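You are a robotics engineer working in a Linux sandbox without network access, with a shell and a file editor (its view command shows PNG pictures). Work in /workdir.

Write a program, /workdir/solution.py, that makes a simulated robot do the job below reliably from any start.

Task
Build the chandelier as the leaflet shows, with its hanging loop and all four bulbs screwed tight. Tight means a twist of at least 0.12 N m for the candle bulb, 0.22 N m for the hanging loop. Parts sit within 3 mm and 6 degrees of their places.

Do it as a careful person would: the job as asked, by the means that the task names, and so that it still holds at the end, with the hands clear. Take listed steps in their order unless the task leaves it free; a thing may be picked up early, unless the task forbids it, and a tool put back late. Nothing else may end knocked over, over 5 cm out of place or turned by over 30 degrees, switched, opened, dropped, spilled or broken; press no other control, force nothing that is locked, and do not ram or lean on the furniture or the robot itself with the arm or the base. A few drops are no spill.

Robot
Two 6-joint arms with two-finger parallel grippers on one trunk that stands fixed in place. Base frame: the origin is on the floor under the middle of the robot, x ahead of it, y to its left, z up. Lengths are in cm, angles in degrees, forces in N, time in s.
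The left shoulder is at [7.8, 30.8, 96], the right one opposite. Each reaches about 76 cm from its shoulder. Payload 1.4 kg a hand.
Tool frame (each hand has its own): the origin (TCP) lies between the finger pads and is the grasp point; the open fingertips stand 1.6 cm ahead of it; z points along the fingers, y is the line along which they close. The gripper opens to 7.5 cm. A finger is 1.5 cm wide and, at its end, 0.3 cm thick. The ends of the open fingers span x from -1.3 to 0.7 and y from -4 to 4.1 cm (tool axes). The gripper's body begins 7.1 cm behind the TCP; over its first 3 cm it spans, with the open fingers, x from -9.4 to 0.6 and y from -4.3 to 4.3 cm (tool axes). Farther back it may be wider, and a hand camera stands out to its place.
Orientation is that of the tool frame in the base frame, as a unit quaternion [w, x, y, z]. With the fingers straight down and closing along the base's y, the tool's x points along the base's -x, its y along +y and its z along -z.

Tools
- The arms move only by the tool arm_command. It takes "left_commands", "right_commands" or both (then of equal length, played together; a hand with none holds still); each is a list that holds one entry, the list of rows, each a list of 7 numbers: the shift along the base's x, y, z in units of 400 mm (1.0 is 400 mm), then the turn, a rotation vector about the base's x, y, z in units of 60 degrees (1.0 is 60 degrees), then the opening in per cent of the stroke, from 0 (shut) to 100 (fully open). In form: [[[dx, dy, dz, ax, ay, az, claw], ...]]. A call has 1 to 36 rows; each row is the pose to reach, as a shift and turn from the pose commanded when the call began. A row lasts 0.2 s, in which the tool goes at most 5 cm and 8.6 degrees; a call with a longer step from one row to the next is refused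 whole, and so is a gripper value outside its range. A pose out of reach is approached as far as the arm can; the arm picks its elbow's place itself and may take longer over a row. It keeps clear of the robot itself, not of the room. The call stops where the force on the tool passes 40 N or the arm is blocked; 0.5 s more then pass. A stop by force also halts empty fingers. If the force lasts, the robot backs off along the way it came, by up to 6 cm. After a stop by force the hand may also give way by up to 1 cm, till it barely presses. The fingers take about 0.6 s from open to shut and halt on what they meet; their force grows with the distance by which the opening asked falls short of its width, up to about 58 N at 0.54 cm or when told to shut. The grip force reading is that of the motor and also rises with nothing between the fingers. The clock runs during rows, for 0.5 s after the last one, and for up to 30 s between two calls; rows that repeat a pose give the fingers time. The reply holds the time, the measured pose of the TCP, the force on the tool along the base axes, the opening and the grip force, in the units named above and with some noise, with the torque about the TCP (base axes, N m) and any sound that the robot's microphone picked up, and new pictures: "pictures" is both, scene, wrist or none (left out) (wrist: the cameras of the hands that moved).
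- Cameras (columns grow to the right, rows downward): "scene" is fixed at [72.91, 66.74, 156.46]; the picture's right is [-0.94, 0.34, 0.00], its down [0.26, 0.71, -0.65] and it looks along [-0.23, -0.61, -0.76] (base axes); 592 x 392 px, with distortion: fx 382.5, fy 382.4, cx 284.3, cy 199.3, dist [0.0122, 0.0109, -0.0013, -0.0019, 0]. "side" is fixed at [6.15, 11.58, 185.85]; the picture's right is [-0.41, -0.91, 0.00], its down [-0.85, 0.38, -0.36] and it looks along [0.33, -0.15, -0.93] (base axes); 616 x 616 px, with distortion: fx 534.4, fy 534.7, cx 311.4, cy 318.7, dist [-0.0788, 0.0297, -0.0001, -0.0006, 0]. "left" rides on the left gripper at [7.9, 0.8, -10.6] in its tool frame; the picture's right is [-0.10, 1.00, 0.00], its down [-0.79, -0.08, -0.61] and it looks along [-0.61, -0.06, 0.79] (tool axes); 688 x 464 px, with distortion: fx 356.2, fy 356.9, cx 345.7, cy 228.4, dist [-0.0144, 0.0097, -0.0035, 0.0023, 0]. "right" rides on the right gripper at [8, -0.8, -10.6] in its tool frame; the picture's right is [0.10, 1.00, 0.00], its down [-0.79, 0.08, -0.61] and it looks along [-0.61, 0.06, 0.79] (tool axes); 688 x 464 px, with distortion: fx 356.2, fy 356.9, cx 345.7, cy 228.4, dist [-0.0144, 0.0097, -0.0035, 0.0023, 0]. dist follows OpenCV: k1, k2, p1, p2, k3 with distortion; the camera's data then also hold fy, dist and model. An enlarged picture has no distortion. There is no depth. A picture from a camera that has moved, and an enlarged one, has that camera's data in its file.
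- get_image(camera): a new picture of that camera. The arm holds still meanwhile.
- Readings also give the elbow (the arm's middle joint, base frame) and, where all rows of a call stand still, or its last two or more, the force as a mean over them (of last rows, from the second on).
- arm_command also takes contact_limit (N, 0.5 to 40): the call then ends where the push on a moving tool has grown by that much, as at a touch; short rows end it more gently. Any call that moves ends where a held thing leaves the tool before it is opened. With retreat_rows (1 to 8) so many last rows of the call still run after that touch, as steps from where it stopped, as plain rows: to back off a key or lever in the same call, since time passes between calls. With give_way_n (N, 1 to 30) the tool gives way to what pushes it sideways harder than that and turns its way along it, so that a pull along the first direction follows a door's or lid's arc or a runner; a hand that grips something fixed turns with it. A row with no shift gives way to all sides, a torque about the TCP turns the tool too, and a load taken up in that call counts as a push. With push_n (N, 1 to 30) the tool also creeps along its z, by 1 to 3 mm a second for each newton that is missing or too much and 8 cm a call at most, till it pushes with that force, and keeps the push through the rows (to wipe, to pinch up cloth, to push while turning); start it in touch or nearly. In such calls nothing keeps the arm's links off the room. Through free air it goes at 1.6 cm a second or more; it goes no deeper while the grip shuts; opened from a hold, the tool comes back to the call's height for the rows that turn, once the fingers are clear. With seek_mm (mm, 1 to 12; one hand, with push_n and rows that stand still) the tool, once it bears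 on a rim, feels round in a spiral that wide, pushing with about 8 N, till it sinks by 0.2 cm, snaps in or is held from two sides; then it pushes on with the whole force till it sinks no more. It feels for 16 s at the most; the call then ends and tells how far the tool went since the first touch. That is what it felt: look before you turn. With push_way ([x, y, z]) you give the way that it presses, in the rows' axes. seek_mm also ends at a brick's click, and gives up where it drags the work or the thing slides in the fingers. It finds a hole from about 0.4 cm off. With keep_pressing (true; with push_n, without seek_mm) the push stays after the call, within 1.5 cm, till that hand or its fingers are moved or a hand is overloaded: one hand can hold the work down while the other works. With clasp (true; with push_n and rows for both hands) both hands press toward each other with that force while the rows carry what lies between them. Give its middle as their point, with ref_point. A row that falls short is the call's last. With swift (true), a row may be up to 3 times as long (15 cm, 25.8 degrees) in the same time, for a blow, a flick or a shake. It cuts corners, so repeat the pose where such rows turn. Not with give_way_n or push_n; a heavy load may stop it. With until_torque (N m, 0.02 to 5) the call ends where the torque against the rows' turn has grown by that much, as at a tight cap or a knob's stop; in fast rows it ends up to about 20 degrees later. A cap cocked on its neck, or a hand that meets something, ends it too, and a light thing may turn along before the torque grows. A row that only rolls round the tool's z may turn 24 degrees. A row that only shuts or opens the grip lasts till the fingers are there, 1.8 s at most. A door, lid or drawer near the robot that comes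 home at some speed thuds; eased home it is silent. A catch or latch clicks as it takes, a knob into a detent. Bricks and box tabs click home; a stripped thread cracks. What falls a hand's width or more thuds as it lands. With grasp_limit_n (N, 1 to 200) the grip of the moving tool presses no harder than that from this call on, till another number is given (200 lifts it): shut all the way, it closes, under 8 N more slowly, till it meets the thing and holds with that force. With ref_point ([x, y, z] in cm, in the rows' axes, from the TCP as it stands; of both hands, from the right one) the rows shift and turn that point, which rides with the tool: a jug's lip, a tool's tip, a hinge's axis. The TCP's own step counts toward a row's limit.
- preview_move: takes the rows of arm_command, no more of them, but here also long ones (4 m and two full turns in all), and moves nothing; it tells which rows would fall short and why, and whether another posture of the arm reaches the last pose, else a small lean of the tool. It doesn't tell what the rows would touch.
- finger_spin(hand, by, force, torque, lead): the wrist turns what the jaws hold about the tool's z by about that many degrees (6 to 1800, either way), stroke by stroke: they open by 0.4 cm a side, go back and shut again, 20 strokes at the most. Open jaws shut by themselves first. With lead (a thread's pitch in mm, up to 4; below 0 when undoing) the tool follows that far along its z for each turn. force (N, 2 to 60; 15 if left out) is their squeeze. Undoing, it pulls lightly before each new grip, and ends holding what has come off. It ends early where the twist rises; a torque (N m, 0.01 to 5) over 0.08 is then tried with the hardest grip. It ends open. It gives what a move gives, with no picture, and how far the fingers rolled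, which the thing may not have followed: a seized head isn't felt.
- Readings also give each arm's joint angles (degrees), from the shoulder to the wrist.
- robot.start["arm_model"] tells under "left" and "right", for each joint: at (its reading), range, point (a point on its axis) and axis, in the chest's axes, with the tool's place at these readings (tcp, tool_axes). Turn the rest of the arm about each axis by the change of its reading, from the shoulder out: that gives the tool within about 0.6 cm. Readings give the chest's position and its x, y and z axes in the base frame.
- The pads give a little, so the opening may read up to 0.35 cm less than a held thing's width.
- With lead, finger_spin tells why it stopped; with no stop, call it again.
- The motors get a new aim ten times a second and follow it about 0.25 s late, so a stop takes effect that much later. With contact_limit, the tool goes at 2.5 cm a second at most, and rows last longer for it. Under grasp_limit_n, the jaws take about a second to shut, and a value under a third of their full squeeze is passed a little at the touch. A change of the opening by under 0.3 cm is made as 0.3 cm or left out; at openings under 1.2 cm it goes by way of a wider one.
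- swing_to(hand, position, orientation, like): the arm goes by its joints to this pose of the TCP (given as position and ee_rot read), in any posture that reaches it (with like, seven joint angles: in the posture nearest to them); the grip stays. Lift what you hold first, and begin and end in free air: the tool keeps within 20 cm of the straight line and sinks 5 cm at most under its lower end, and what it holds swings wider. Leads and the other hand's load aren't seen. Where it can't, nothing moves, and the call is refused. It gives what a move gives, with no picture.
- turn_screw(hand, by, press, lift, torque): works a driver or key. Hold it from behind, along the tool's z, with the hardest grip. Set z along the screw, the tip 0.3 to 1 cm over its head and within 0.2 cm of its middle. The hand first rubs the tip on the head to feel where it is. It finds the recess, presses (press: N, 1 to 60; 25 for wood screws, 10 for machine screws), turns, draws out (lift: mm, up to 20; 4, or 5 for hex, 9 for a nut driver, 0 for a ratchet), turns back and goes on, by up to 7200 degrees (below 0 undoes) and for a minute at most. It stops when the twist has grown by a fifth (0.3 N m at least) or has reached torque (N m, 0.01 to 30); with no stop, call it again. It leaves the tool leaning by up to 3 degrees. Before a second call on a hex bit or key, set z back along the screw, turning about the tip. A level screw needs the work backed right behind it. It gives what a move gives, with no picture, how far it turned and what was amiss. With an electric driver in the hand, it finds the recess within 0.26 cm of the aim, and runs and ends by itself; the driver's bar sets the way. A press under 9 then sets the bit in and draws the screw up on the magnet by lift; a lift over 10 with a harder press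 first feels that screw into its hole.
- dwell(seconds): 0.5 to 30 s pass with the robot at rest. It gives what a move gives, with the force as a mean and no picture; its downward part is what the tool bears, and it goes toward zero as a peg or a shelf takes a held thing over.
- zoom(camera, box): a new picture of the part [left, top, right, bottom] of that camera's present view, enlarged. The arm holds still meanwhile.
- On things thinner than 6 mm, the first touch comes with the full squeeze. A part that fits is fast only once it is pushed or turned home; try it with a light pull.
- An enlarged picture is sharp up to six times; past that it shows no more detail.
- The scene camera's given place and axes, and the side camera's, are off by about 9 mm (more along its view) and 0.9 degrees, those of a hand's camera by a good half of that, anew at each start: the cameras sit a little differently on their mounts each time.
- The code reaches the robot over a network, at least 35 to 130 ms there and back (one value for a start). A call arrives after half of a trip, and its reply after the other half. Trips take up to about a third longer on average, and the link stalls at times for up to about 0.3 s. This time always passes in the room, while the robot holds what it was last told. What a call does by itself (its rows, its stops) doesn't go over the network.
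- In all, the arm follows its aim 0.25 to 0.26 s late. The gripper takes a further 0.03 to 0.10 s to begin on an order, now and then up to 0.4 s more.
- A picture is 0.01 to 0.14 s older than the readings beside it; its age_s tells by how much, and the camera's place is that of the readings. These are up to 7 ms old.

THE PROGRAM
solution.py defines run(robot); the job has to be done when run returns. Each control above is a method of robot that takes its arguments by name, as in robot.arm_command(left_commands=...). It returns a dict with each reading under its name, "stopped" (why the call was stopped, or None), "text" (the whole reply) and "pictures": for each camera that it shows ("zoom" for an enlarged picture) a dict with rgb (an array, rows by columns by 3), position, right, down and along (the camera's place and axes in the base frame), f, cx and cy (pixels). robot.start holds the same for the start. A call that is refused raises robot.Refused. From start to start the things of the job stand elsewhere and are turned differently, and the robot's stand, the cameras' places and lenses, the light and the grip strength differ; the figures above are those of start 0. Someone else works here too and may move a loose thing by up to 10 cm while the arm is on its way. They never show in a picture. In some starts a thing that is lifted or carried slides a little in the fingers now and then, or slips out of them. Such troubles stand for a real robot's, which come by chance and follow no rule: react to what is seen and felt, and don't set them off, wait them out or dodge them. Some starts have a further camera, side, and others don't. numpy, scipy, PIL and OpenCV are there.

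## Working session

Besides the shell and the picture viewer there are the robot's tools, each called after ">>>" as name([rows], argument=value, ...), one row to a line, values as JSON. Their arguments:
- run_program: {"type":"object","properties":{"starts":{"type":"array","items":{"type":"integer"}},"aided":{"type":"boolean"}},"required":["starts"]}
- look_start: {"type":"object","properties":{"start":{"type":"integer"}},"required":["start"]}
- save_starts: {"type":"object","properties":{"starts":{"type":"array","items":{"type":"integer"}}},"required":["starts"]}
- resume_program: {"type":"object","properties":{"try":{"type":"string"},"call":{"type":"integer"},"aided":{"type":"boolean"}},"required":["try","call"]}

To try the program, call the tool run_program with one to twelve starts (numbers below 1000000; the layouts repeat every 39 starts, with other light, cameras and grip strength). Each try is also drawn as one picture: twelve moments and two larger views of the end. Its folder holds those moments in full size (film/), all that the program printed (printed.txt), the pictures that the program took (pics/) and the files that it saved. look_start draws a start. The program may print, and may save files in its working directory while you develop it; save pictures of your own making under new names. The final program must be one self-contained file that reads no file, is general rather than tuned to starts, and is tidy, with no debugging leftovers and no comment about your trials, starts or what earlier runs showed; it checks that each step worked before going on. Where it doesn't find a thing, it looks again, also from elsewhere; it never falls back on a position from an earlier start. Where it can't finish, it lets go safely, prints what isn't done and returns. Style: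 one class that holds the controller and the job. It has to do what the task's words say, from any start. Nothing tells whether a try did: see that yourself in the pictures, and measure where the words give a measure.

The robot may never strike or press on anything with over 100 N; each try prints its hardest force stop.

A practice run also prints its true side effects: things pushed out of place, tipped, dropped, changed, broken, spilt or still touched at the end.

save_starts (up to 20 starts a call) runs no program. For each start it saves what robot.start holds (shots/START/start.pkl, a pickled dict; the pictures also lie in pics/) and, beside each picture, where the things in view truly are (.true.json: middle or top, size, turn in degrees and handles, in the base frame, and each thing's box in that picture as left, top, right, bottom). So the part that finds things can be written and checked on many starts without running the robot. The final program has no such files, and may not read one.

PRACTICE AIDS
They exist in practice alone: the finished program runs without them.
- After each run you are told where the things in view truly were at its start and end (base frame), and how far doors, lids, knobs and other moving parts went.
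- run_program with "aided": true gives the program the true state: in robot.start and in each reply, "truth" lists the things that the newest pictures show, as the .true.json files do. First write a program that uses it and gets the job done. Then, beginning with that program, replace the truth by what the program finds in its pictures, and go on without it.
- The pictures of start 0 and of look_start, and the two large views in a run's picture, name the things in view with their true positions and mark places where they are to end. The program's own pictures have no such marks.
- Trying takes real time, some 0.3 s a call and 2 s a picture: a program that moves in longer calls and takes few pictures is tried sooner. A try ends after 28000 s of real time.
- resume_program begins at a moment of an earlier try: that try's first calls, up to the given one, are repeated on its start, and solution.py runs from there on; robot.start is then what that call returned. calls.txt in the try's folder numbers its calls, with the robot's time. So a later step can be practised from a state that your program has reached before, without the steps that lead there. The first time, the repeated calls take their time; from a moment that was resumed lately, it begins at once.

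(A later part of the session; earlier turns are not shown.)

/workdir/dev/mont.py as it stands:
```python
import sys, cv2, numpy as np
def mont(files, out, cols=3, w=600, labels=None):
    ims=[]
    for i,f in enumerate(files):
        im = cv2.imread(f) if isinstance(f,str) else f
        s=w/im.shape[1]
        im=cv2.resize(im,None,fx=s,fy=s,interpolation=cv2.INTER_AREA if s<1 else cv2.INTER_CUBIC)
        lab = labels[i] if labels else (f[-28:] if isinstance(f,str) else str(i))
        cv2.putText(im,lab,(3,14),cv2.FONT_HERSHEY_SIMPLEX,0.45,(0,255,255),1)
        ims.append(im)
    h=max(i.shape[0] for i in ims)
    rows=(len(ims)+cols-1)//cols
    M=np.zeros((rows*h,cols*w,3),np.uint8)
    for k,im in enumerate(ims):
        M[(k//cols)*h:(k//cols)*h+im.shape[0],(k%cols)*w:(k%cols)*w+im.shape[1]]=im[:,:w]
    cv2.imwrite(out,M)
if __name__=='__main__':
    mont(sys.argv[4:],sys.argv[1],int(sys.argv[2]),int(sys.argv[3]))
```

```bash
cd /workdir/runs; cut -c1-210 022_start9/log.txt | sed -n '21,150p'
```

```text
  37  110.3  . r 10 [ 24.18 -13.15 100.79] miss [-0.01  0.02  0.12 -0.41 -0.08 -0.3 ]  [ 0. -4. -2.] op 0.0
  39  114.7  . r 12 [ 28.58 -41.07 103.05] miss [-0.12 -0.06  0.21 -0.53 -0.1   0.06]  [3. 3. 2.] op 0.0
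  41  119.2  . r 15 [ 35.2  -51.98 103.56] miss [-0.02  0.03 -0.04  0.1   0.23  0.1 ]  [-6.  3. -3.] op 0.0
  42  119.2  comb [hub, rack of arms, hub cover, oak column...] [40.  0. 74.]
  42  119.2  -> comb True 
  42  119.2 -> choose_site {cost=11.46 frame=<[35.5  6.  74. ] tilt 0 yaw 30> stays=False} cpu 3.5
  42  119.2 make_room {cost=11.46 frame=<[35.5  6.  74. ] tilt 0 yaw 30> stays=False}
  42  119.2  -> in_the_way [[cup@[33.33  5.87 74.85], [seat:cup0, seat:cup90, seat:cup180, seat:cup-90]], [bulb@[27.11 -6.25 75.64], [seat:bulb0, seat:bulb90, seat:bulb180, seat:bulb-90]], [bulb@[39.79 12.34 75
  42  119.2  -> choose_spot {cost=3.36 item=cup@[33.33  5.87 74.85] hand=right grasp=<[-0.08 -0.05  1.99] tilt 8 yaw -150> opening=7.70 goal=<[ 47.5 -19.5  74. ] tilt 0 yaw 15>} 
  42  119.2  take
  43  137.7   . r 23 [33.21  5.85 80.39] miss [-0.03  0.03 -0.1  -0.32 -0.01  0.1 ]  [-2. -3.  0.] op 7.49
  44  137.7   -> sight_loose True cup@[33.35  5.97 74.92] 0.83 
  45  139.1   . r 2 [33.02  5.81 77.4 ] miss [-0.18 -0.17 -0.15 -0.2   0.5  -0.24]  [2. 0. 1.] op 7.49
  46  140.2   . r 3 [33.17  5.79 76.05] miss [-0.   -0.2  -0.   -0.36  0.2   0.12]  [-1. -1.  1.] op 7.49
  47  141.8   -> grip 5.15 
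  48  143.2   . r 4 [33.25  5.64 80.29] miss [ 0.15 -0.05  0.01 -0.16 -0.27 -0.15]  [-2. -2. -2.] op 5.15 tip [33.48  5.75 78.31]
  48  143.2  set_down
  49  146.5   . r 13 [ 47.15 -19.44  78.76] miss [-0.28  0.13 -0.23  0.08  0.49  0.16]  [-6. -1.  0.] op 5.15 tip [ 47.31 -19.25  76.77]
  50  146.5    fit sight_held 0.69 share 0.89 [-0.1   0.08 -0.29 -0.27 -0.24  0.06]
  50  146.5   -> sight_held None [-0.1   0.08 -0.29 -0.27 -0.24  0.06] 
  51  147.7   . r 2 [ 47.11 -19.77  76.28] miss [-0.22  0.    0.01  0.25  0.38 -0.15]  [-0.  1.  0.] op 5.15 tip [ 47.26 -19.5   74.6 ]
  52  149.0   . r 4 [ 47.11 -19.82  75.73] miss [-0.25  0.07  0.2   0.1   0.42  0.21] F[-0.  -0.  -0.8] [0. 0. 2.] op 5.15 tip [ 47.22 -19.43  74.04]
  53  150.0   -> grip 6.53 
  54  151.4   . r 4 [ 47.36 -19.72  80.3 ] miss [ 0.15  0.06  0.12  0.09 -0.21  0.14]  [-1. -1. -2.] op 6.53
  55  151.4   -> sight_loose True cup@[ 47.28 -19.52  74.89] 0.78 
  55  151.4 -> make_room False cpu 2.2
  55  151.4 make_room {cost=11.46 frame=<[35.5  6.  74. ] tilt 0 yaw 30> stays=False}
  55  151.4  -> in_the_way [[bulb@[27.11 -6.25 75.64], [seat:bulb0, seat:bulb90, seat:bulb180, seat:bulb-90]], [bulb@[39.79 12.34 75.64], [seat:bulb0, seat:bulb90, seat:bulb180, seat:bulb-90]]] cpu 0.8
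  55  151.4  -> choose_spot {cost=7.45 item=bulb@[27.11 -6.25 75.64] hand=left grasp=<[-0.71 -0.    4.95] tilt 52 yaw 0> opening=5.74 goal=<[32.   56.5  75.84] tilt 87 yaw 0>} cpu 4.1
  55  151.4  take
  56  161.4   . r 21 [ 16.26 -42.39 104.33] miss [-0.03 -0.08  0.17 -0.49  0.17 -0.41]  [4. 1. 5.] op 6.53
  57  167.3   . l 27 [27.4  -5.87 80.79] miss [ 0.05  0.01 -0.04  0.03  0.26  0.5 ]  [0. 1. 1.] op 5.7
  58  167.3   -> sight_loose True bulb@[27.21 -6.32 75.76] 0.84 
  59  168.9   . l 2 [27.4  -5.9  77.94] miss [-0.05  0.06 -0.02  0.21  0.22  0.37]  [-1. -0.  2.] op 5.7
  60  170.1   . l 3 [27.38 -5.91 76.4 ] miss [-0.07  0.04 -0.06  0.39  0.31  0.3 ]  [0. 0. 2.] op 5.7
  61  172.6   -> grip 3.23 
  62  174.0   . l 4 [27.19 -5.82 80.66] miss [-0.01  0.05 -0.02 -0.02 -0.07 -0.08]  [ 1. -2. -2.] op 3.23 tip [24.51 -9.8  80.26]
  62  174.0  set_down
  63  180.8   . l 28 [27.05 56.28 79.35] miss [ 0.04 -0.21  0.02 -0.    0.18 -0.36]  [1. 0. 2.] op 3.2 tip [32.02 56.22 78.92]
  64  180.8    fit sight_held 0.43 share 0.68 [-0.16 -0.01 -0.04 -0.02  0.93 -0.04]
  64  180.8   -> sight_held None [-0.16 -0.01 -0.04 -0.02  0.93 -0.04] 
  65  181.9   . l 2 [26.85 56.46 76.67] miss [-0.06 -0.04  0.01  0.18  0.16  0.03]  [1. 1. 2.] op 3.2 tip [31.93 56.46 76.44]
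  66  183.3   . l 4 [26.9  56.38 76.2 ] miss [-0.02 -0.12  0.3   0.01 -0.47  0.18] F[-0.  -0.  -0.8] [ 0. -2.  5.] op 3.2 tip [31.97 56.39 76.03]
  67  184.2   -> grip 4.51 
  68  185.6   . l 4 [26.85 56.1  80.29] miss [ 0.13 -0.12  0.01  0.17 -0.44  0.07]  [-0. -2. -3.] op 4.51
  69  185.6   -> sight_loose True bulb@[28.14 56.29 75.75] 0.67 
  69  185.6 -> make_room False cpu 6.5
  69  185.6 make_room {cost=11.46 frame=<[35.5  6.  74. ] tilt 0 yaw 30> stays=False}
  69  185.6  -> in_the_way [[bulb@[39.79 12.34 75.64], [seat:bulb0, seat:bulb90, seat:bulb180, seat:bulb-90]]] cpu 1.2
  69  185.6  -> choose_spot {cost=9.05 item=bulb@[39.79 12.34 75.64] hand=right grasp=<[-0.83 -0.    4.74] tilt 68 yaw 0> opening=5.74 goal=<[ 42.   -49.5   75.84] tilt 87 yaw 0>} cpu 8.9
  69  185.6  take
  70  200.1   . l 16 [ 17.8   40.35 103.6 ] miss [-0.03  0.16  0.1   0.25 -0.14 -0.16]  [-1.  3. -0.] op 4.51
  71  206.8   . r 31 [39.78 12.18 80.94] miss [ 0.    0.07 -0.    0.07  0.36  0.32]  [-7. -9. -0.] op 5.73
  72  206.8   -> sight_loose True bulb@[39.75 12.37 75.77] 0.81 
  73  208.2   . r 2 [39.75 12.08 78.13] miss [ 0.01 -0.04  0.04 -0.    0.08  0.04]  [2. 0. 2.] op 5.73
  74  209.6   . r 4 [39.73 12.09 76.65] miss [-0.   -0.04  0.07  0.    0.04  0.2 ]  [ 0. -1.  2.] op 5.73
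  75  211.9   -> grip 3.23 
  76  213.3   . r 4 [39.62 11.95 80.47] miss [ 0.02 -0.01 -0.07 -0.   -0.    0.  ]  [-0. -2. -3.] op 3.23 tip [39.83 16.73 79.76]
  76  213.3  set_down
  77  219.3   . r 26 [ 37.03 -49.32  79.48] miss [-0.18  0.18  0.02 -0.16  0.23 -0.11]  [ 6. -2. -3.] op 3.23 tip [ 41.77 -49.48  78.79]
  78  219.3    fit sight_held 0.60 share 0.75 [-0.53  0.07 -0.58 -0.03 -2.01 -0.16]
  78  219.3   -> sight_held None [-0.53  0.07 -0.58 -0.03 -2.01 -0.16] 
  79  220.4   . r 2 [ 36.94 -49.57  76.65] miss [ 0.   -0.02  0.1  -0.05 -0.18 -0.14]  [-4.  3.  3.] op 3.23 tip [ 41.99 -49.53  76.56]
  80  221.8   . r 4 [ 36.82 -49.53  76.07] miss [-0.1   0.04  0.28 -0.06  0.04 -0.14] F[-0.  -0.  -0.8] [-1.  1.  4.] op 3.23 tip [ 41.88 -49.47  75.96]
  81  222.8   -> grip 4.54 
  82  224.2   . r 4 [ 36.65 -49.53  80.24] miss [ 0.13  0.05  0.09 -0.13 -0.32  0.2 ]  [-1.  0. -4.] op 4.54
  83  224.2   -> sight_loose True bulb@[ 37.32 -49.24  75.75] 0.74 
  83  224.2 -> make_room False cpu 11.4
  83  224.2 make_room {cost=11.46 frame=<[35.5  6.  74. ] tilt 0 yaw 30> stays=False}
  83  224.2  -> in_the_way [] cpu 0.7
  83  224.2  -> choose_slide {cost=1.31 item=hub@[54.3  14.01 83.2 ] hand=left grasp=<[ 0.  0. 13.] tilt 23 yaw 75> opening=3.38 goal=<[35.5  6.  74. ] tilt 0 yaw 120>} 
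  83  224.2  slide_hub
  84  228.6   . r 13 [ 16.44 -42.38 104.18] miss [ 0.14 -0.07  0.02 -0.1   0.25 -0.36]  [ 1. -1. -3.] op 4.54
  85  233.6   . l 22 [54.27 14.   94.42] miss [-0.03 -0.01 -0.08 -0.12  0.21  0.17]  [-9.  3. -2.] op 3.42
  86  233.6   -> sight_loose True hub@[54.34 13.94 83.15] 0.76 
  87  235.2   . l 4 [54.34 13.81 88.47] miss [-0.01 -0.14  0.02  0.03  0.07 -0.29]  [ 2. -0.  2.] op 3.42
  88  236.5   . l 4 [54.24 14.01 86.83] miss [-0.1   0.06 -0.13  0.39  0.38  0.21]  [-2.  0.  1.] op 3.42
  89  237.5   -> grip 0.96 
  90  239.2   . l 1 [54.36 13.99 86.86] miss [ 0.06 -0.04  0.13 -0.07 -0.1   0.22] F[0. 0. 6.] [-8.  3. -5.] op 0.96 tip [54.53 13.91 73.98]
  91  244.4   . l 21 [35.74  5.88 86.98] miss [ 0.36 -0.07  0.13 -0.14 -0.79  0.07] F[-1.84 -0.78  6.  ] [ 7. -3. -6.] op 0.96 tip [35.92  5.78 74.11]
  92  245.5   . l 1 [35.72  5.92 86.86] miss [ 0.01  0.07 -0.13  0.06  0.01  0.25] F[0. 0. 0.] [ 1. -0. -2.] op 0.96 tip [36.04  5.98 73.98]
  93  246.5   -> grip 3.97 
  94  248.1   . l 5 [35.84  5.99 92.92] miss [ 0.13  0.07  0.07 -0.02 -0.21 -0.01]  [-0. -0. -3.] op 3.97
  95  248.1   -> sight_loose True hub@[35.82  5.98 83.21] 0.85 
  95  248.1  -> choose_site {cost=5.53 frame=<[35.81  5.98 74.01] tilt 0 yaw 119> stays=True} cpu 1.4
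  95  248.1 -> make_room True cpu 2.7
  95  248.1 mount
  95  248.1  -> choose {cost=0.32 item=arm@[33.71 30.67 80.7 ] seat=seat:arm-90 hand=left grasp=<[ 9.6  0.  10.2] tilt 15 yaw 90> opening=4.16 drop=0.15 yaw=0.00} cpu 0.5
  95  248.1  take
  96  253.8   . l 15 [33.69 35.32 89.65] miss [-0.04  0.03  0.05 -0.14  0.03  0.07]  [ 2. -1.  1.] op 4.26
  97  253.8   -> sight_loose True arm@[33.83 30.61 80.63] 0.75 
  98  255.1   . l 3 [33.82 35.24 86.28] miss [-0.05  0.    0.05  0.32  0.04  0.18]  [-0.  1.  2.] op 4.26
  99  256.5   . l 4 [33.86 35.2  84.77] miss [-0.01 -0.02  0.04 -0.16  0.03  0.05]  [-1. -0.  2.] op 4.26
 100  257.4   -> grip 1.66 
 101  259.2   . l 6 [33.69 35.23 92.2 ] miss [-0.18  0.   -0.37 -0.09  0.51 -0.24]  [ 0. -1. -4.] op 1.66 tip [33.44 25.65 81.95]
 101  259.2  insert
 102  262.9   . l 15 [46.83 12.22 87.86] miss [-0.02  0.14 -0.41  0.11  0.38 -0.08]  [-7.  3. -3.] op 1.66 tip [38.26  7.45 77.65]
 103  262.9     fit sight_held 0.75 share 0.76 [-0.04 -0.03 -0.02 -0.04 -0.15 -0.41]
 103  262.9    -> sight_held None [-0.04 -0.03 -0.02 -0.04 -0.15 -0.41] 
 103  262.9    fit sight_base 0.83 share 0.65 [-0.13 -0.16  0.05 -0.09 -0.16  0.38]
 103  262.9   -> aim_at <[38.3   7.29 74.07] tilt 0 yaw 29> 
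 104  264.2   . l 2 [46.61 12.18 86.99] miss [-0.1   0.21 -0.16  0.51  0.22 -0.11]  [-0.  1.  1.] op 1.66 tip [38.15  7.61 76.77]
 104  264.2   feel_in
 105  266.2    . l 7 [46.43 12.12 86.39] miss [-0.25  0.2   0.28  0.33  0.61 -0.02] F[-0. -0. -1.] [ 4. -1.  4.] op 1.66 tip [-0.37  0.25  0.12]
 106  268.6    . l 1 [46.52 12.04 86.39] miss [-0.32  0.14  0.17  0.23  0.67 -0.1 ] F[ 0.5  -0.33 -1.  ] [-4.  3.  1.] op 1.66 tip [-0.32  0.11  0.13]
 107  269.5    . l 1 [46.57 12.03 86.39] miss [-0.15  0.19  0.15  0.31  0.76 -0.14] F[ 1.36 -0.78 -1.  ] [1. 1. 4.] op 1.66 tip [-0.29  0.14  0.14]
 108  271.1    . l 1 [46.63 11.99 86.34] miss [-0.2   0.12  0.09  0.16  0.56 -0.14] F[ 2.16 -0.9  -1.  ] [-0.  1.  3.] op 1.66 tip [-0.16  0.12  0.07]
 109  273.7    . l 1 [46.98 11.75 86.47] miss [ 0.19 -0.24  0.33 -0.61 -0.62 -0.54] F[ 2.23 -2.   -1.  ] [3. 0. 2.] op 1.66 tip [ 0.29 -0.35  0.1 ]
 110  280.0    . l 1 [46.44 12.16 86.16] miss [-0.15  0.16 -0.03  0.32  0.11  0.64] F[-1.69  1.52 -1.  ] [ 4. -2. -1.] op 1.66 tip [-0.24  0.15 -0.2 ]
 111  285.4    . l 1 [46.82 11.87 85.55] miss [ 0.13 -0.01 -0.34 -0.04  0.11 -0.47] F[ 1.71 -0.85 -1.  ] [-5.  2. -2.] op 1.66 tip [ 0.1   0.06 -0.76]
 111  285.4   -> feel_in True 
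 112  286.3   . l 2 [46.68 12.02 84.15] miss [-0.17 -0.11 -0.28  0.16  0.16 -0.17] F[-0.  -0.  -0.5] [-2. -0.  2.] op 1.66 tip [-0.06  0.09 -2.18]
 113  287.3   . l 1 [46.68 12.02 84.14] miss [-0.01 -0.02 -0.01 -0.   -0.    0.  ] F[-0.  -0.  -0.5] [-0. -0.  1.] op 1.66 tip [-0.08  0.07 -2.19]
 114  288.2   -> grip 2.98 
 115  289.6   . l 4 [46.79 11.94 89.12] miss [ 0.19 -0.    0.22 -0.05 -0.52 -0.  ]  [-4.  2. -4.] op 2.98
 116  289.6   fit sight_base 0.76 share 0.73 [-0.    0.01  0.02 -0.06 -0.16 -0.06]
 116  289.6   fit height_of 0.66 share 0.93 [-0.08 -0.04 -0.09 -0.03 -0.17 -0.06]
 116  289.6  -> height_of -0.09 
 116  289.6 mount
 116  289.6  -> choose {cost=0.15 item=arm@[44.11 30.59 80.7 ] seat=seat:arm0 hand=left grasp=<[ 9.6  0.  10.2] tilt 8 yaw 105> opening=4.16 drop=0.15 yaw=0.00} 
 116  289.6  take
 117  294.2   . l 15 [44.16 35.08 89.72] miss [ 0.02 -0.14  0.13  0.33 -0.31  0.12]  [ 3.  0. -1.] op 4.19
 118  294.2   -> sight_loose True arm@[44.23 30.6  80.63] 0.7 
 119  295.5   . l 3 [44.2  35.12 86.4 ] miss [-0.05 -0.16  0.16  0.08 -0.03  0.07]  [ 0. -0.  2.] op 4.19
 120  296.9   . l 4 [44.23 35.18 84.85] miss [-0.02 -0.11  0.11  0.08 -0.04  0.07]  [-2. -0.  1.] op 4.19
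 121  297.8   -> grip 1.66 
 122  299.6   . l 6 [44.16 35.17 92.2 ] miss [ 0.04 -0.02 -0.34 -0.18  0.45 -0.  ]  [-2.  0. -4.] op 1.66 tip [ 5.71 18.35  5.77]
 122  299.6  insert
 123  302.7   . l 12 [29.42 17.15 88.16] miss [-0.08  0.32 -0.12  0.9   0.4  -0.13]  [ 4. -2. -2.] op 1.66 tip [-4.36  1.52  1.58]
 124  302.7     fit sight_held 0.70 share 0.78 [-0.74 -0.06  0.26  0.17 -4.2  -0.62]
```

View /workdir/runs/022_start9/film.png

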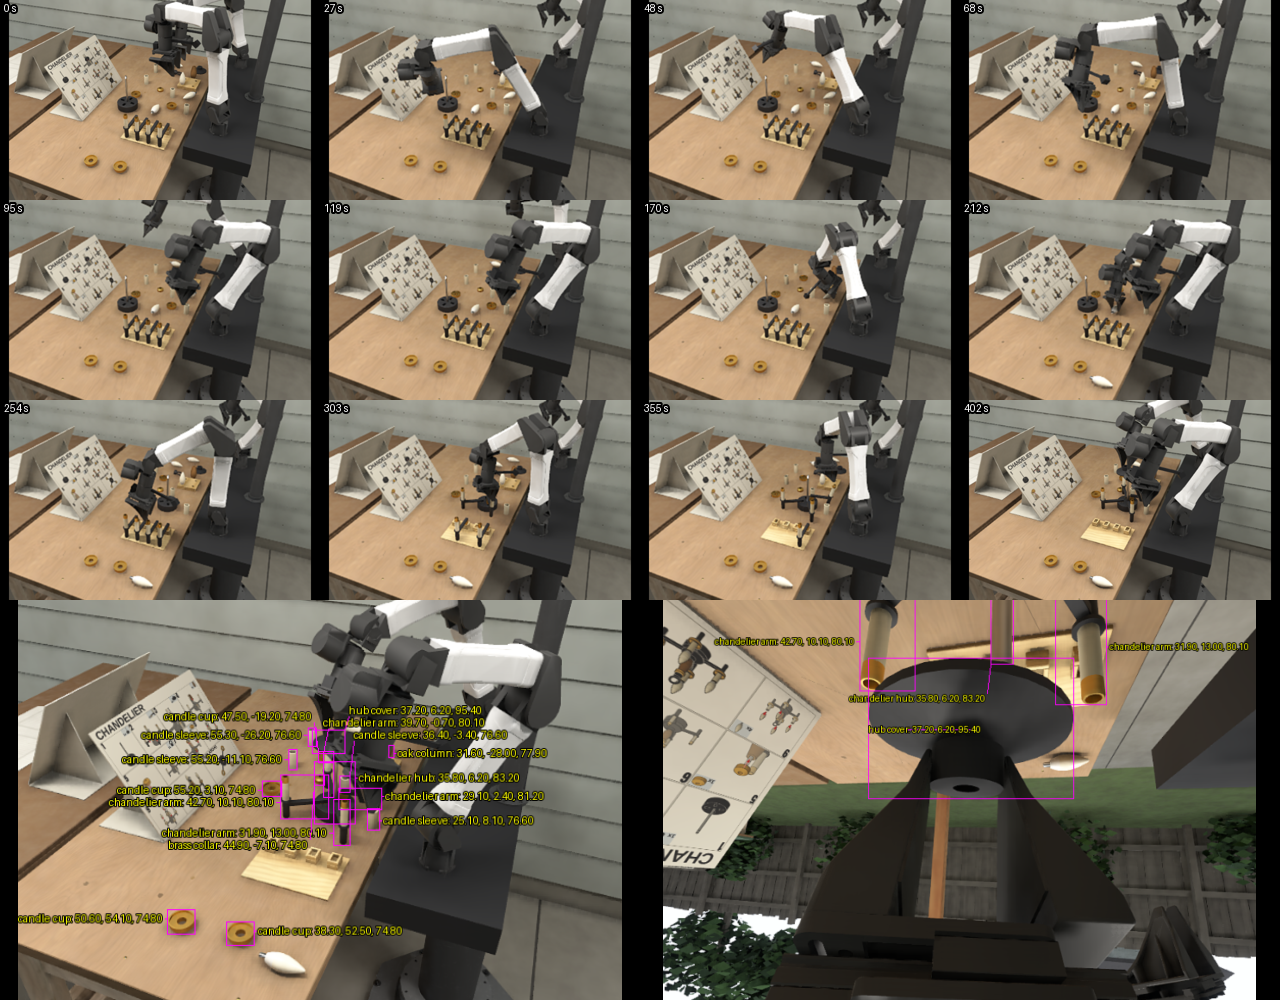

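```bash
cd /workdir/runs; cut -c1-190 022_start9/log.txt | sed -n '151,290p' | grep -v '^ *File\|^    ' | sed 's/  */ /g'
```

```text
 124 302.7 -> sight_held None [-0.74 -0.06 0.26 0.17 -4.2 -0.62] 
 124 302.7 fit sight_base 0.78 share 0.58 [ 0.1 0.05 0.15 0.09 -0.17 -0.05]
 124 302.7 -> aim_at <[34.3 8.5 74.14] tilt 0 yaw 119> 
 125 304.1 . l 2 [29.49 17.12 87.26] miss [-0.16 0.21 -0.1 0.89 0.29 0.27] [-4. 1. -1.] op 1.66 tip [-4.08 1.74 0.63]
 126 304.1 fit sight_held 0.72 share 0.77 [ 0.04 0. -0.01 -0.15 0.69 -0.19]
 126 304.1 -> sight_held None [ 0.04 0. -0.01 -0.15 0.69 -0.19] 
 126 304.1 fit sight_base 0.79 share 0.48 [-0.02 -0.06 0.11 -0.01 -0.05 -0.03]
 126 304.1 -> aim_at <[34.26 8.44 74.11] tilt 0 yaw 119> 
 126 304.1 feel_in
 127 306.3 . l 7 [29.62 16.79 86.21] miss [ 0.06 -0.04 -0.06 0.18 -0.01 0.07] F[-0. -0. -1.] [ 1. 1. -0.] op 1.66 tip [-0.05 -0.12 -0.34]
 128 307.9 . l 1 [29.66 16.88 85.89] miss [ 0.02 -0. -0.03 0.31 -0.08 0.04] F[ 0.33 0.5 -1. ] [-0. 0. 1.] op 1.66 tip [ 0.21 0.26 -0.67]
 128 307.9 -> feel_in True 
 129 309.1 . l 3 [29.68 16.91 84.73] miss [-0.09 -0.17 0.13 -0.12 0. -0.08] F[-0. -0. -0.5] [-0. -2. 1.] op 1.66 tip [ 0.1 0.07 -1.78]
 130 309.8 . l 1 [29.67 16.89 84.72] miss [-0.04 -0.07 -0.01 -0.04 0.11 -0.04] F[-0. -0. -0.5] [ 1. -1. -0.] op 1.66 tip [ 0.04 -0.01 -1.79]
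 131 310.8 -> grip 2.98 
 132 312.4 . l 4 [29.7 16.8 89.8] miss [ 0.06 -0.12 0.29 -0.34 -0.37 -0.1 ] [ 0. -0. -2.] op 2.98
 133 312.4 fit sight_base 0.70 share 0.78 [-0.07 0. 0.08 0.02 -0.1 -0.14]
 133 312.4 fit height_of 0.60 share 0.93 [ 0.07 -0.05 -0.15 0.01 0.52 0.19]
 133 312.4 -> height_of -0.15 
 133 312.4 mount
 133 312.4 -> choose {cost=0.31 item=arm@[38.91 30.63 80.7 ] seat=seat:arm90 hand=left grasp=<[ 9.6 0. 10.2] tilt 0 yaw 0> opening=4.16 drop=0.15 yaw=0.00} 
 133 312.4 take
 134 318.0 . l 22 [39.06 35.03 89.82] miss [ 0.13 -0.23 0.21 -0.4 0.36 0.16] [-2. -1. -1.] op 4.16
 135 318.0 -> sight_loose True arm@[38.94 30.61 80.69] 0.66 
 136 319.3 . l 3 [38.93 35.2 86.41] miss [-0.04 -0.03 0.11 -0.25 0.53 0.17] [ 5. -0. 2.] op 4.16
 137 320.6 . l 4 [38.91 35.26 84.9 ] miss [-0.04 -0.1 0.11 -0.07 0.36 -0.48] [1. 1. 2.] op 4.16
 138 321.8 -> grip 1.66 
 139 323.6 . l 6 [38.89 35.28 92.34] miss [-0.04 -0.01 -0.29 -0.09 0.6 -0.13] [ 0. -1. -3.] op 1.66 tip [ 4.49 17.35 5.85]
 139 323.6 insert
 140 330.3 . l 25 [24.65 -0.1 88.14] miss [ 0.02 0.2 -0.16 0.68 0.64 0.12] [-0. 0. 1.] op 1.66 tip [-1.53 -3.76 1.6 ]
 141 330.3 fit sight_held 0.72 share 0.49 [ 0.31 -0.12 0.27 0.24 1.93 0.35]
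 141 330.3 -> sight_held None [ 0.31 -0.12 0.27 0.24 1.93 0.35] 
 141 330.3 fit sight_base 0.75 share 0.16 [ 0.09 0.04 0.05 0.1 0.1 -0.19]
 141 330.3 -> aim_at <[33.1 4.4 74.05] tilt 0 yaw -151> 
 142 331.5 . l 2 [24.64 -0.1 87.19] miss [0.01 0.15 0.01 0.57 0.14 0.04] [ 2. -2. -1.] op 1.66 tip [-1.19 -3.78 0.79]
 142 331.5 feel_in
 143 333.7 . l 8 [24.45 0.02 86.4 ] miss [-0.18 0.27 0.26 1. 0.36 -0.31] F[-0. -0. -1.] [-0. 0. 4.] op 1.66 tip [-0.22 0.4 0.06]
 144 335.2 . l 1 [24.41 -0.11 86.27] miss [-0.29 0.2 0.07 0.67 0.64 0. ] F[ 0.32 -0.51 -1. ] [-2. 0. 2.] op 1.66 tip [-0.21 0.39 -0.13]
 145 337.0 . l 1 [24.86 -0.54 86.08] miss [ 0.23 -0.19 0.1 -0.29 -0.3 0.68] F[ 0.68 -1.53 -1. ] [ 1. -1. 3.] op 1.66 tip [ 0.23 -0.24 -0.27]
 146 340.5 . l 1 [24.55 -0.18 86.03] miss [-0.05 -0.03 0.19 -0.1 -0.03 -0.49] F[-0.74 0.99 -1. ] [ 2. -5. 0.] op 1.66 tip [-0.03 -0.02 -0.35]
 147 342.9 . l 1 [24.94 0.04 85.86] miss [ 0.24 0.18 0.09 0.38 -0.6 0.12] F[ 0.94 1.05 -1. ] [-2. -1. 2.] op 1.66 tip [ 0.41 0.37 -0.39]
 148 346.3 . l 1 [24.72 -0.42 85.83] miss [ 0.1 -0.03 0.1 0.19 -0.2 0.03] F[-0.37 -0.46 -1. ] [-1. 2. 1.] op 1.66 tip [-0. -0.26 -0.5 ]
 149 348.1 . l 1 [24.64 -0.37 85.78] miss [ 0.17 -0.11 0.17 -0.01 -0.37 0.17] F[-0.2 0.34 -1. ] [ 3. -3. 0.] op 1.66 tip [ 0.07 -0.09 -0.53]
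 150 350.8 . l 1 [25.02 -0.38 85.72] miss [ 0.13 -0.03 0.14 0.16 -0.18 0.11] F[ 0.76 -0.05 -1. ] [-4. 2. 1.] op 1.66 tip [ 0.55 0.05 -0.61]
 150 350.8 -> feel_in True 
 151 352.0 . l 3 [24.78 -0.41 85.01] miss [-0.47 -0.26 0.55 -0.45 0.74 -0.18] F[-0. -0. -0.5] [-3. 0. 5.] op 1.66 tip [-0.05 -0.3 -1.5 ]
 152 353.2 . l 1 [24.67 -0.46 85.03] miss [-0.08 -0.03 0.02 -0.3 0.27 -0.24] F[-0. -0. -0.5] [-1. 0. 2.] op 1.66 tip [-0.1 -0.36 -1.55]
 153 354.1 -> grip 2.94 
 154 355.5 . l 4 [24.71 -0.45 90.02] miss [ 0.07 -0.06 0.21 -0.08 -0.13 -0.09] [-1. 0. -2.] op 2.94
 155 355.5 fit sight_base 0.58 share 0.62 [-0.06 0.07 0.04 0.07 -0. -0.1 ]
 155 355.5 fit height_of 0.31 share 0.99 [-0.01 0.02 1.49 -0.4 -0.27 0.8 ]
 155 355.5 -> height_of 1.49 
 155 355.5 -> mount SETBACK the arm does not sit on its seat cpu 2.3
 155 355.5 recover
 155 355.5 mount
 155 355.5 -> choose {cost=0.36 item=arm@[28.51 30.71 80.7 ] seat=seat:arm180 hand=left grasp=<[ 9.6 0. 10.2] tilt 15 yaw 150> opening=4.16 drop=0.15 yaw=0.00} 
 155 355.5 take
 156 360.6 . l 19 [28.64 35.2 89.77] miss [ 0.11 -0.14 0.17 -0.2 0.09 0.13] [ 5. -0. 2.] op 4.16
 157 360.6 -> sight_loose True arm@[28.56 30.79 80.65] 0.7 
 158 361.9 . l 3 [28.54 35.34 86.33] miss [-0.04 -0.07 0.08 0.06 -0.07 0.05] [ 0. -1. 2.] op 4.16
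 159 363.3 . l 4 [28.53 35.32 84.9 ] miss [-0.04 -0.15 0.14 -0.2 0.18 -0.1 ] [ 0. -1. 2.] op 4.16
 160 364.4 -> grip 1.66 
 161 366.2 . l 6 [28.45 35.18 92.46] miss [-0.12 -0.03 -0.22 -0.31 0.52 0.14] [ 1. -0. -3.] op 1.66 tip [-4.73 21.21 6.12]
 161 366.2 insert
 162 372.6 . l 26 [41.83 -5.1 87.81] miss [ 0.08 0.02 -0.48 0.08 0.74 0.13] [ 1. -1. -0.] op 1.66 tip [ 3.81 -1.39 1.39]
 163 372.6 fit sight_held 0.69 share 0.62 [-0.15 0.02 0.02 -0.35 -0.64 -0.06]
 163 372.6 -> sight_held None [-0.15 0.02 0.02 -0.35 -0.64 -0.06] 
 163 372.6 fit sight_base 0.30 share 0.03 [ 0.14 -0.03 -0.01 0.03 0.01 -0.06]
 163 372.6 -> aim_at <[37.26 3.25 74. ] tilt 0 yaw -61> 
 164 373.8 . l 2 [41.82 -4.83 86.38] miss [-0.07 0.19 -0.71 0.4 0.86 -0.01] [-6. 6. -3.] op 1.66 tip [ 3.94 -0.88 0.2 ]
 164 373.8 feel_in
 165 374.9 . l 3 [41.83 -4.96 85.95] miss [-0.06 0.07 -0.08 0.29 0.46 0.05] F[-0. -0. -1.] [ 2. -0. -2.] op 1.66 tip [-0.16 0.12 -0.23]
 166 376.3 . l 1 [41.84 -5. 85.73] miss [-0.08 0.11 -0.05 0.06 0.37 -0.03] F[ 0.52 -0.3 -1. ] [ 2. -1. -1.] op 1.66 tip [-0.06 0.1 -0.49]
 166 376.3 -> feel_in True 
 167 377.5 . l 3 [41.81 -4.95 84.34] miss [-0.02 -0.02 -0.02 -0.03 0.3 -0.04] F[-0. -0. -0.5] [ 5. -6. -0.] op 1.66 tip [-0.14 0.07 -1.9 ]
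 168 378.2 . l 1 [41.76 -4.95 84.33] miss [-0.07 -0.03 -0.01 -0.08 0.08 -0.01] F[-0. -0. -0.5] [ 0. -1. -3.] op 1.66 tip [-0.22 0.03 -1.91]
 169 379.2 -> grip 2.98 
 170 380.6 . l 4 [41.77 -5.03 89.51] miss [ 0.19 0.01 0.35 -0.1 -0.24 0.03] [-10. 10. -3.] op 2.98
 171 380.6 fit sight_base 0.52 share 0.06 [ 1.37 0.32 -0.06 0.06 -0.05 -1.41]
 171 380.6 fit height_of -0.02 share 0.69 [-0.01 0.01 1.09 -0.05 -0.17 0.18]
 171 380.6 -> mount SETBACK the arm does not sit on its seat cpu 1.8
 171 380.6 recover
 171 380.6 mount
 171 380.6 -> choose {cost=2.71 item=cover@[ 29.87 -38.52 75.5 ] seat=seat:cover0 hand=right grasp=<[-0.21 -0.37 2.96] tilt 38 yaw -120> opening=5.60 drop=4.40 yaw=-105.00} 
 171 380.6 take
 172 387.1 . l 27 [ 17.85 40.19 103.93] miss [-0.02 0.05 0.43 0.27 -0.04 0.12] [1. 0. 3.] op 2.98
 173 391.7 . r 20 [ 29.61 -38.78 81.47] miss [-0.04 0.11 0.02 0.27 0.4 0.09] [ 1. -2. 0.] op 5.63
 174 391.7 -> sight_loose True cover@[ 30.02 -38.64 75.55] 0.87 
 175 392.9 . r 2 [ 29.8 -38.91 78.59] miss [-0.01 0.09 0.1 0.35 0.13 0.48] [1. 1. 2.] op 5.63
 176 394.2 . r 4 [ 29.83 -39.04 76.98] miss [ 0.02 -0.04 -0.02 -0.08 0.06 -0.27] [-0. 1. 2.] op 5.63
 177 395.8 -> grip 3.10 
 178 397.2 . r 4 [ 29.74 -38.96 81.2 ] miss [-0.05 0.02 -0.19 -0.01 0.39 0.03] [ 0. -0. -4.] op 3.1 tip [ -7.27 -41.69 2.21]
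 178 397.2 insert
 179 402.0 . r 20 [36.93 5.39 96.77] miss [-0.13 -0.4 -0.58 -0.93 1.04 0.16] [-7. -6. -4.] op 3.1 tip [-0.25 2.52 17.76]
 180 402.0 fit sight_held 0.86 share 0.81 [-0.09 0.07 -0.13 0.04 0.14 -0.06]
 180 402.0 -> sight_held None [-0.09 0.07 -0.13 0.04 0.14 -0.06] 
 180 402.0 fit sight_base 0.08 share 0.18 [ 0.12 0.16 0.06 0.08 0.05 -0.8 ]
 180 402.0 -> aim_at SETBACK the seat of the hub cover is not where it was 
 180 402.0 -> insert SETBACK the seat of the hub cover is not where it was cpu 0.6
 180 402.0 -> mount SETBACK the seat of the hub cover is not where it was cpu 1.0
 180 402.0 recover
 180 402.0 -> recover EXC 
 180 402.0 Traceback (most recent call last):
<run_path>.Setback: the seat of the hub cover is not where it was

During handling of the above exception, another exception occurred:

Traceback (most recent call last):
RuntimeError: holding
```

```bash
cd /workdir/runs; cut -c1-190 022_start3/log.txt | sed 's/  */ /g' | awk '/ mount/{f=1} f' | head -60
```

```text
 83 219.8 mount
 83 219.8 -> choose {cost=0.31 item=arm@[33.62 31.12 80.7 ] seat=seat:arm0 hand=left grasp=<[ 9.6 0. 10.2] tilt 15 yaw 90> opening=4.16 drop=0.15 yaw=0.00} cpu 0.5
 83 219.8 take
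 84 226.4 ! None stops so far: 1, the hardest at 40 N
 84 226.4 . l 18 [33.55 35.67 89.15] miss [-0.08 -0.07 -0.45 -0.13 -0.19 -0.1 ] [5. 1. 1.] op 4.28
 85 226.4 -> sight_loose True arm@[33.84 31.09 80.67] 0.74 
 86 227.6 ! None stops so far: 1, the hardest at 40 N
 86 227.6 . l 2 [33.63 35.82 85.98] miss [-0.19 -0. -0.29 0.36 0.11 0.01] [-0. -0. 3.] op 4.28
 87 228.8 ! None stops so far: 1, the hardest at 40 N
 87 228.8 . l 3 [33.75 35.65 84.65] miss [-0.08 -0.1 -0.12 -0.27 -0.05 -0.2 ] [2. 0. 1.] op 4.28
 88 229.8 ! None stops so far: 1, the hardest at 40 N
 88 229.8 -> grip 1.68 
 89 231.6 ! None stops so far: 1, the hardest at 40 N
 89 231.6 . l 6 [33.55 35.61 91.88] miss [-0.2 -0.03 -0.44 -0.09 0.28 -0.36] [-2. 0. -5.] op 1.68 tip [33.5 26.05 81.78]
 89 231.6 insert
 90 235.4 ! None stops so far: 1, the hardest at 40 N
 90 235.4 . l 14 [41.75 13.18 87.82] miss [-0.09 0.1 -0.49 0.11 0.48 0.04] [-6. 3. -3.] op 1.68 tip [34.59 6.71 77.77]
 91 235.4 fit sight_held 0.71 share 0.75 [ 0.01 -0.03 -0.17 0.04 -0.22 0.03]
 91 235.4 -> sight_held None [ 0.01 -0.03 -0.17 0.04 -0.22 0.03] 
 91 235.4 fit sight_base 0.56 share 0.67 [ 0.09 -0.14 0.01 0.01 -0.22 0.93]
 91 235.4 -> aim_at <[34.72 6.55 74.09] tilt 0 yaw 43> 
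 92 236.7 ! None stops so far: 1, the hardest at 40 N
 92 236.7 . l 2 [41.72 13.34 86.59] miss [-0.07 0.27 -0.29 0.6 0.52 -0.25] [-0. 1. 0.] op 1.68 tip [34.53 6.96 76.66]
 92 236.7 feel_in
 93 238.5 ! None stops so far: 1, the hardest at 40 N
 93 238.5 . l 6 [41.54 13.04 86.11] miss [-0.21 0.06 0.28 -0.41 0.55 0.01] F[-0. -0. -1.] [-2. 1. 4.] op 1.68 tip [-0.31 -0.02 0.15]
 94 240.9 ! None stops so far: 1, the hardest at 40 N
 94 240.9 . l 1 [41.62 13.07 86.09] miss [-0.27 0.01 0.11 -0.21 0.47 0. ] F[ 0.6 0. -1. ] [-1. 0. 2.] op 1.68 tip [-0.25 -0.04 0.09]
 95 242.5 ! None stops so far: 1, the hardest at 40 N
 95 242.5 . l 1 [41.78 13.12 86.11] miss [-0.1 0.12 0.19 -0.2 0.22 0.13] F[ 1.3 0.2 -1. ] [-3. 2. 2.] op 1.68 tip [-0. 0.08 0.08]
 96 245.1 ! None stops so far: 1, the hardest at 40 N
 96 245.1 . l 1 [42.05 12.54 86.08] miss [ 0.17 -0.39 0.18 -1.11 -0.44 -0.31] F[ 0.55 -1.47 -1. ] [-0. 2. 2.] op 1.68 tip [ 0.17 -0.83 0.07]
 97 248.4 ! None stops so far: 1, the hardest at 40 N
 97 248.4 . l 1 [41.95 12.8 86.05] miss [ 0.21 -0.33 0.15 -1.14 -0.65 -0.06] F[-0.06 0.23 -1. ] [-1. -1. -2.] op 1.68 tip [ 0.37 -0.32 0.02]
 98 250.6 ! None stops so far: 1, the hardest at 40 N
 98 250.6 . l 1 [41.87 12.79 86.04] miss [ 0.2 -0.3 0.19 -1.2 -0.5 0.21] F[-0.96 0.64 -1. ] [-3. 2. 0.] op 1.68 tip [ 0.06 -0.66 0.03]
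 99 252.8 ! None stops so far: 1, the hardest at 40 N
 99 252.8 . l 1 [41.96 12.89 86.05] miss [ 0.28 -0.11 0.19 -0.75 -0.4 0.75] F[-0.22 2.18 -1. ] [-0. -2. 1.] op 1.68 tip [ 0.4 -0.22 0.01]
 100 256.6 ! None stops so far: 1, the hardest at 40 N
 100 256.6 . l 1 [41.66 12.91 85.99] miss [-0.03 -0.15 0.16 -0.88 0.14 0.58] F[-2.68 1.14 -1. ] [ 2. -2. 3.] op 1.68 tip [-0.21 -0.52 0.03]
 101 261.8 ! None stops so far: 1, the hardest at 40 N
 101 261.8 . l 1 [42.07 13.13 86.01] miss [ 0.23 -0.14 0.16 -0.88 -0.21 1.06] F[ 1.05 2.81 -1. ] [-4. -1. 1.] op 1.68 tip [ 0.54 -0.08 0.01]
 102 267.2 ! None stops so far: 1, the hardest at 40 N
 102 267.2 . l 1 [41.53 12.93 86.09] miss [-0.05 -0.16 0.25 -0.98 -0.07 0.7 ] F[-2.98 0.38 -1. ] [ 6. -1. 0.] op 1.68 tip [-0.29 -0.53 0.11]
 103 272.7 ! None stops so far: 1, the hardest at 40 N
 103 272.7 . l 1 [41.76 13.91 86.19] miss [-0.06 0.69 0.24 0.7 0.53 0.61] F[ 1.28 2.67 -1. ] [ 1. -2. 3.] op 1.68 tip [0.05 1.02 0.1 ]
 104 277.5 ! None stops so far: 1, the hardest at 40 N
 104 277.5 . l 1 [41.58 12.4 86.05] miss [-0.2 -0.58 0.13 -1.16 0.08 -0.32] F[-0.08 -1.38 -1. ] [-1. 1. 1.] op 1.68 tip [-0.39 -0.97 0.11]
 105 280.5 ! None stops so far: 1, the hardest at 40 N
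 105 280.5 . l 1 [41.62 12.81 86.04] miss [-0.04 -0.37 0.1 -1.39 0.06 0.11] F[ 0. 0. -1.] [ 4. -3. -0.] op 1.68 tip [-0.06 -0.38 0.13]
 106 282.3 ! None stops so far: 1, the hardest at 40 N
 106 282.3 . l 1 [41.64 12.88 85.97] miss [ 0.02 -0.38 0.01 -1.35 0.17 0.1 ] F[-0.18 0.88 -1. ] [-5. 1. 0.] op 1.68 tip [-0.17 -0.43 0.07]
 107 283.9 ! None stops so far: 1, the hardest at 40 N
 107 283.9 . l 1 [41.86 12.96 85.98] miss [ 0.06 -0.21 0.09 -1.14 0.09 0.13] F[ 0.7 1.98 -1. ] [-5. -1. 1.] op 1.68 tip [ 0.06 -0.32 0.04]
 107 283.9 -> feel_in False 
 108 285.3 ! None stops so far: 1, the hardest at 40 N
 108 285.3 . l 4 [41.81 13.07 87.82] miss [ 0.01 -0. -0.26 -0.09 0.06 -0.06] [ 1. -0. -4.] op 1.68 tip [-0.12 -0.15 1.75]
 109 285.3 fit sight_held 0.76 share 0.75 [-0.16 -0.08 -0.06 0.33 -0.46 -0.49]
 109 285.3 -> sight_held None [-0.16 -0.08 -0.06 0.33 -0.46 -0.49] 
 109 285.3 fit sight_base 0.55 share 0.65 [ 0.05 -0. 0.05 -0.16 -0.27 -0.09]
```

```bash
cd /workdir/runs; grep -v 'None stops so far' 022_start3/log.txt | cut -c1-230 | sed 's/  */ /g' | grep -B6 -A14 -m1 ' ! ' | cut -c1-330; grep -m1 ' ! ' 022_start3/log.txt | cut -c1-600; ls 022_start3/*.jpg 022_start9/*.jpg | sed 's/022_start//' | tr '\n' ' '; python ../dev/mont.py ../dev/m1.png 3 640 022_start3/v0091_aim_at.jpg 022_start9/v0141_aim_at.jpg 022_start9/v0155_height_of.jpg 022_start9/v0163_aim_at.jpg 022_start9/v0171_height_of.jpg 022_start9/v0180_aim_at.jpg
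```

```text
 69 196.1 . r 18 [ 17.54 -41.12 103.95] miss [ 0.21 -0.08 0.13 0.43 -0.18 -0.05] [4. 0. 3.] op 4.49
 70 202.1 . l 27 [42.72 13.24 90.56] miss [ 0.15 0.2 0.07 0.58 -0.42 0.33] [-4. 4. -2.] op 3.4
 71 202.1 -> sight_loose True hub@[42.62 12.94 83.24] 0.81 
 72 203.9 . l 5 [42.73 13.12 85.86] miss [ 0.12 0.18 1.33 1.21 -0.95 0.07] [ 1. -2. 10.] op 3.38
 73 205.7 . l 6 [42.97 13.13 85.73] miss [ 0.3 0.01 2.7 0.73 -2.61 -0.13] [-4. -3. 18.] op 3.36
 74 207.5 . l 6 [42.97 13.18 85.23] miss [ 0.29 0.06 2.21 1.04 -2.2 -0.09] [-12. 1. 28.] op 3.33
 75 208.5 ! stopped in row 1 (left hand): the force on the tool passed its limit at 40 N (the readings are from after the stop); the commanded pose is now the measured one stops so far: 1, the hardest at 40 N stopped in row 1
 75 208.5 -> grip 0.99 
 76 209.7 . l 1 [43.07 13.39 86.07] miss [ 0.06 -0. 0.07 -0.04 -0.14 -0.17] F[0. 0. 6.] [-3. 1. -3.] op 0.99 tip [42.95 13.29 74.88]
 77 213.7 . l 15 [32.26 4.7 86.01] miss [-0.19 1.31 0.82 2.37 0.61 -1.06] F[-1.46 -1.37 6. ] [-2. 10. 0.] op 0.97 tip [32.15 4.72 74.82]
 78 214.7 . l 2 [32.31 4.6 85.98] miss [-0.13 1.22 0.79 2.12 0.51 -0.99] F[-0.56 -2.75 6. ] [-2. 10. -1.] op 0.97 tip [32.24 4.6 74.79]
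 79 215.7 . l 2 [32.32 4.57 85.99] miss [-0.12 1.18 0.8 2.04 0.42 -0.84] F[-0.1 -3.42 6. ] [-1. 8. -0.] op 0.97 tip [32.26 4.54 74.8 ]
 80 217.3 . l 1 [32.31 4.76 86. ] miss [-0. 0.21 0. 0.26 -0.02 -0.56] F[0. 0. 0.] [-2. 4. 3.] op 0.97 tip [32.27 4.79 74.8 ]
 81 218.2 -> grip 3.98 
 82 219.8 . l 5 [32.24 4.42 91.03] miss [-0.09 -0.05 -0.64 -0.67 0.45 -0.05] [-3. 1. -3.] op 3.98
 83 219.8 -> sight_loose True hub@[32.43 4.69 83.29] 0.54 
 83 219.8 -> choose_site {cost=4.22 frame=<[32.42 4.66 74.09] tilt 0 yaw 42> stays=True} cpu 1.7
 83 219.8 -> make_room True cpu 3.4
 83 219.8 mount
 83 219.8 -> choose {cost=0.31 item=arm@[33.62 31.12 80.7 ] seat=seat:arm0 hand=left grasp=<[ 9.6 0. 10.2] tilt 15 yaw 90> opening=4.16 drop=0.15 yaw=0.00} cpu 0.5
 83 219.8 take
  75  208.5    ! stopped in row 1 (left hand): the force on the tool passed its limit at 40 N (the readings are from after the stop); the commanded pose is now the measured one stops so far: 1, the hardest at 40 N stopped in row 1 (left hand): the force on the tool passed its limit at 40 N (the readings are from after the stop); the commanded pose is now the measured one
3/v0044_sight_loose.jpg 3/v0055_sight_loose.jpg 3/v0057_sight_loose.jpg 3/v0068_sight_loose.jpg 3/v0071_sight_loose.jpg 3/v0083_sight_loose.jpg 3/v0085_sight_loose.jpg 3/v0091_aim_at.jpg 3/v0109_aim_at.jpg 3/v0127_aim_at.jpg 3/v0145_aim_at.jpg 9/v0044_sight_loose.jpg 9/v0055_sight_loose.jpg 9/v0058_sight_loose.jpg 9/v0069_sight_loose.jpg 9/v0072_sight_loose.jpg 9/v0083_sight_loose.jpg 9/v0086_sight_loose.jpg 9/v0095_sight_loose.jpg 9/v0097_sight_loose.jpg 9/v0103_aim_at.jpg 9/v0116_height_of.jpg 9/v0118_sight_loose.jpg 9/v0124_aim_at.jpg 9/v0126_aim_at.jpg 9/v0133_height_of.jpg 9/v0135_sight_loose.jpg 9/v0141_aim_at.jpg 9/v0155_height_of.jpg 9/v0157_sight_loose.jpg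 9/v0163_aim_at.jpg 9/v0171_height_of.jpg 9/v0174_sight_loose.jpg 9/v0180_aim_at.jpg 
```

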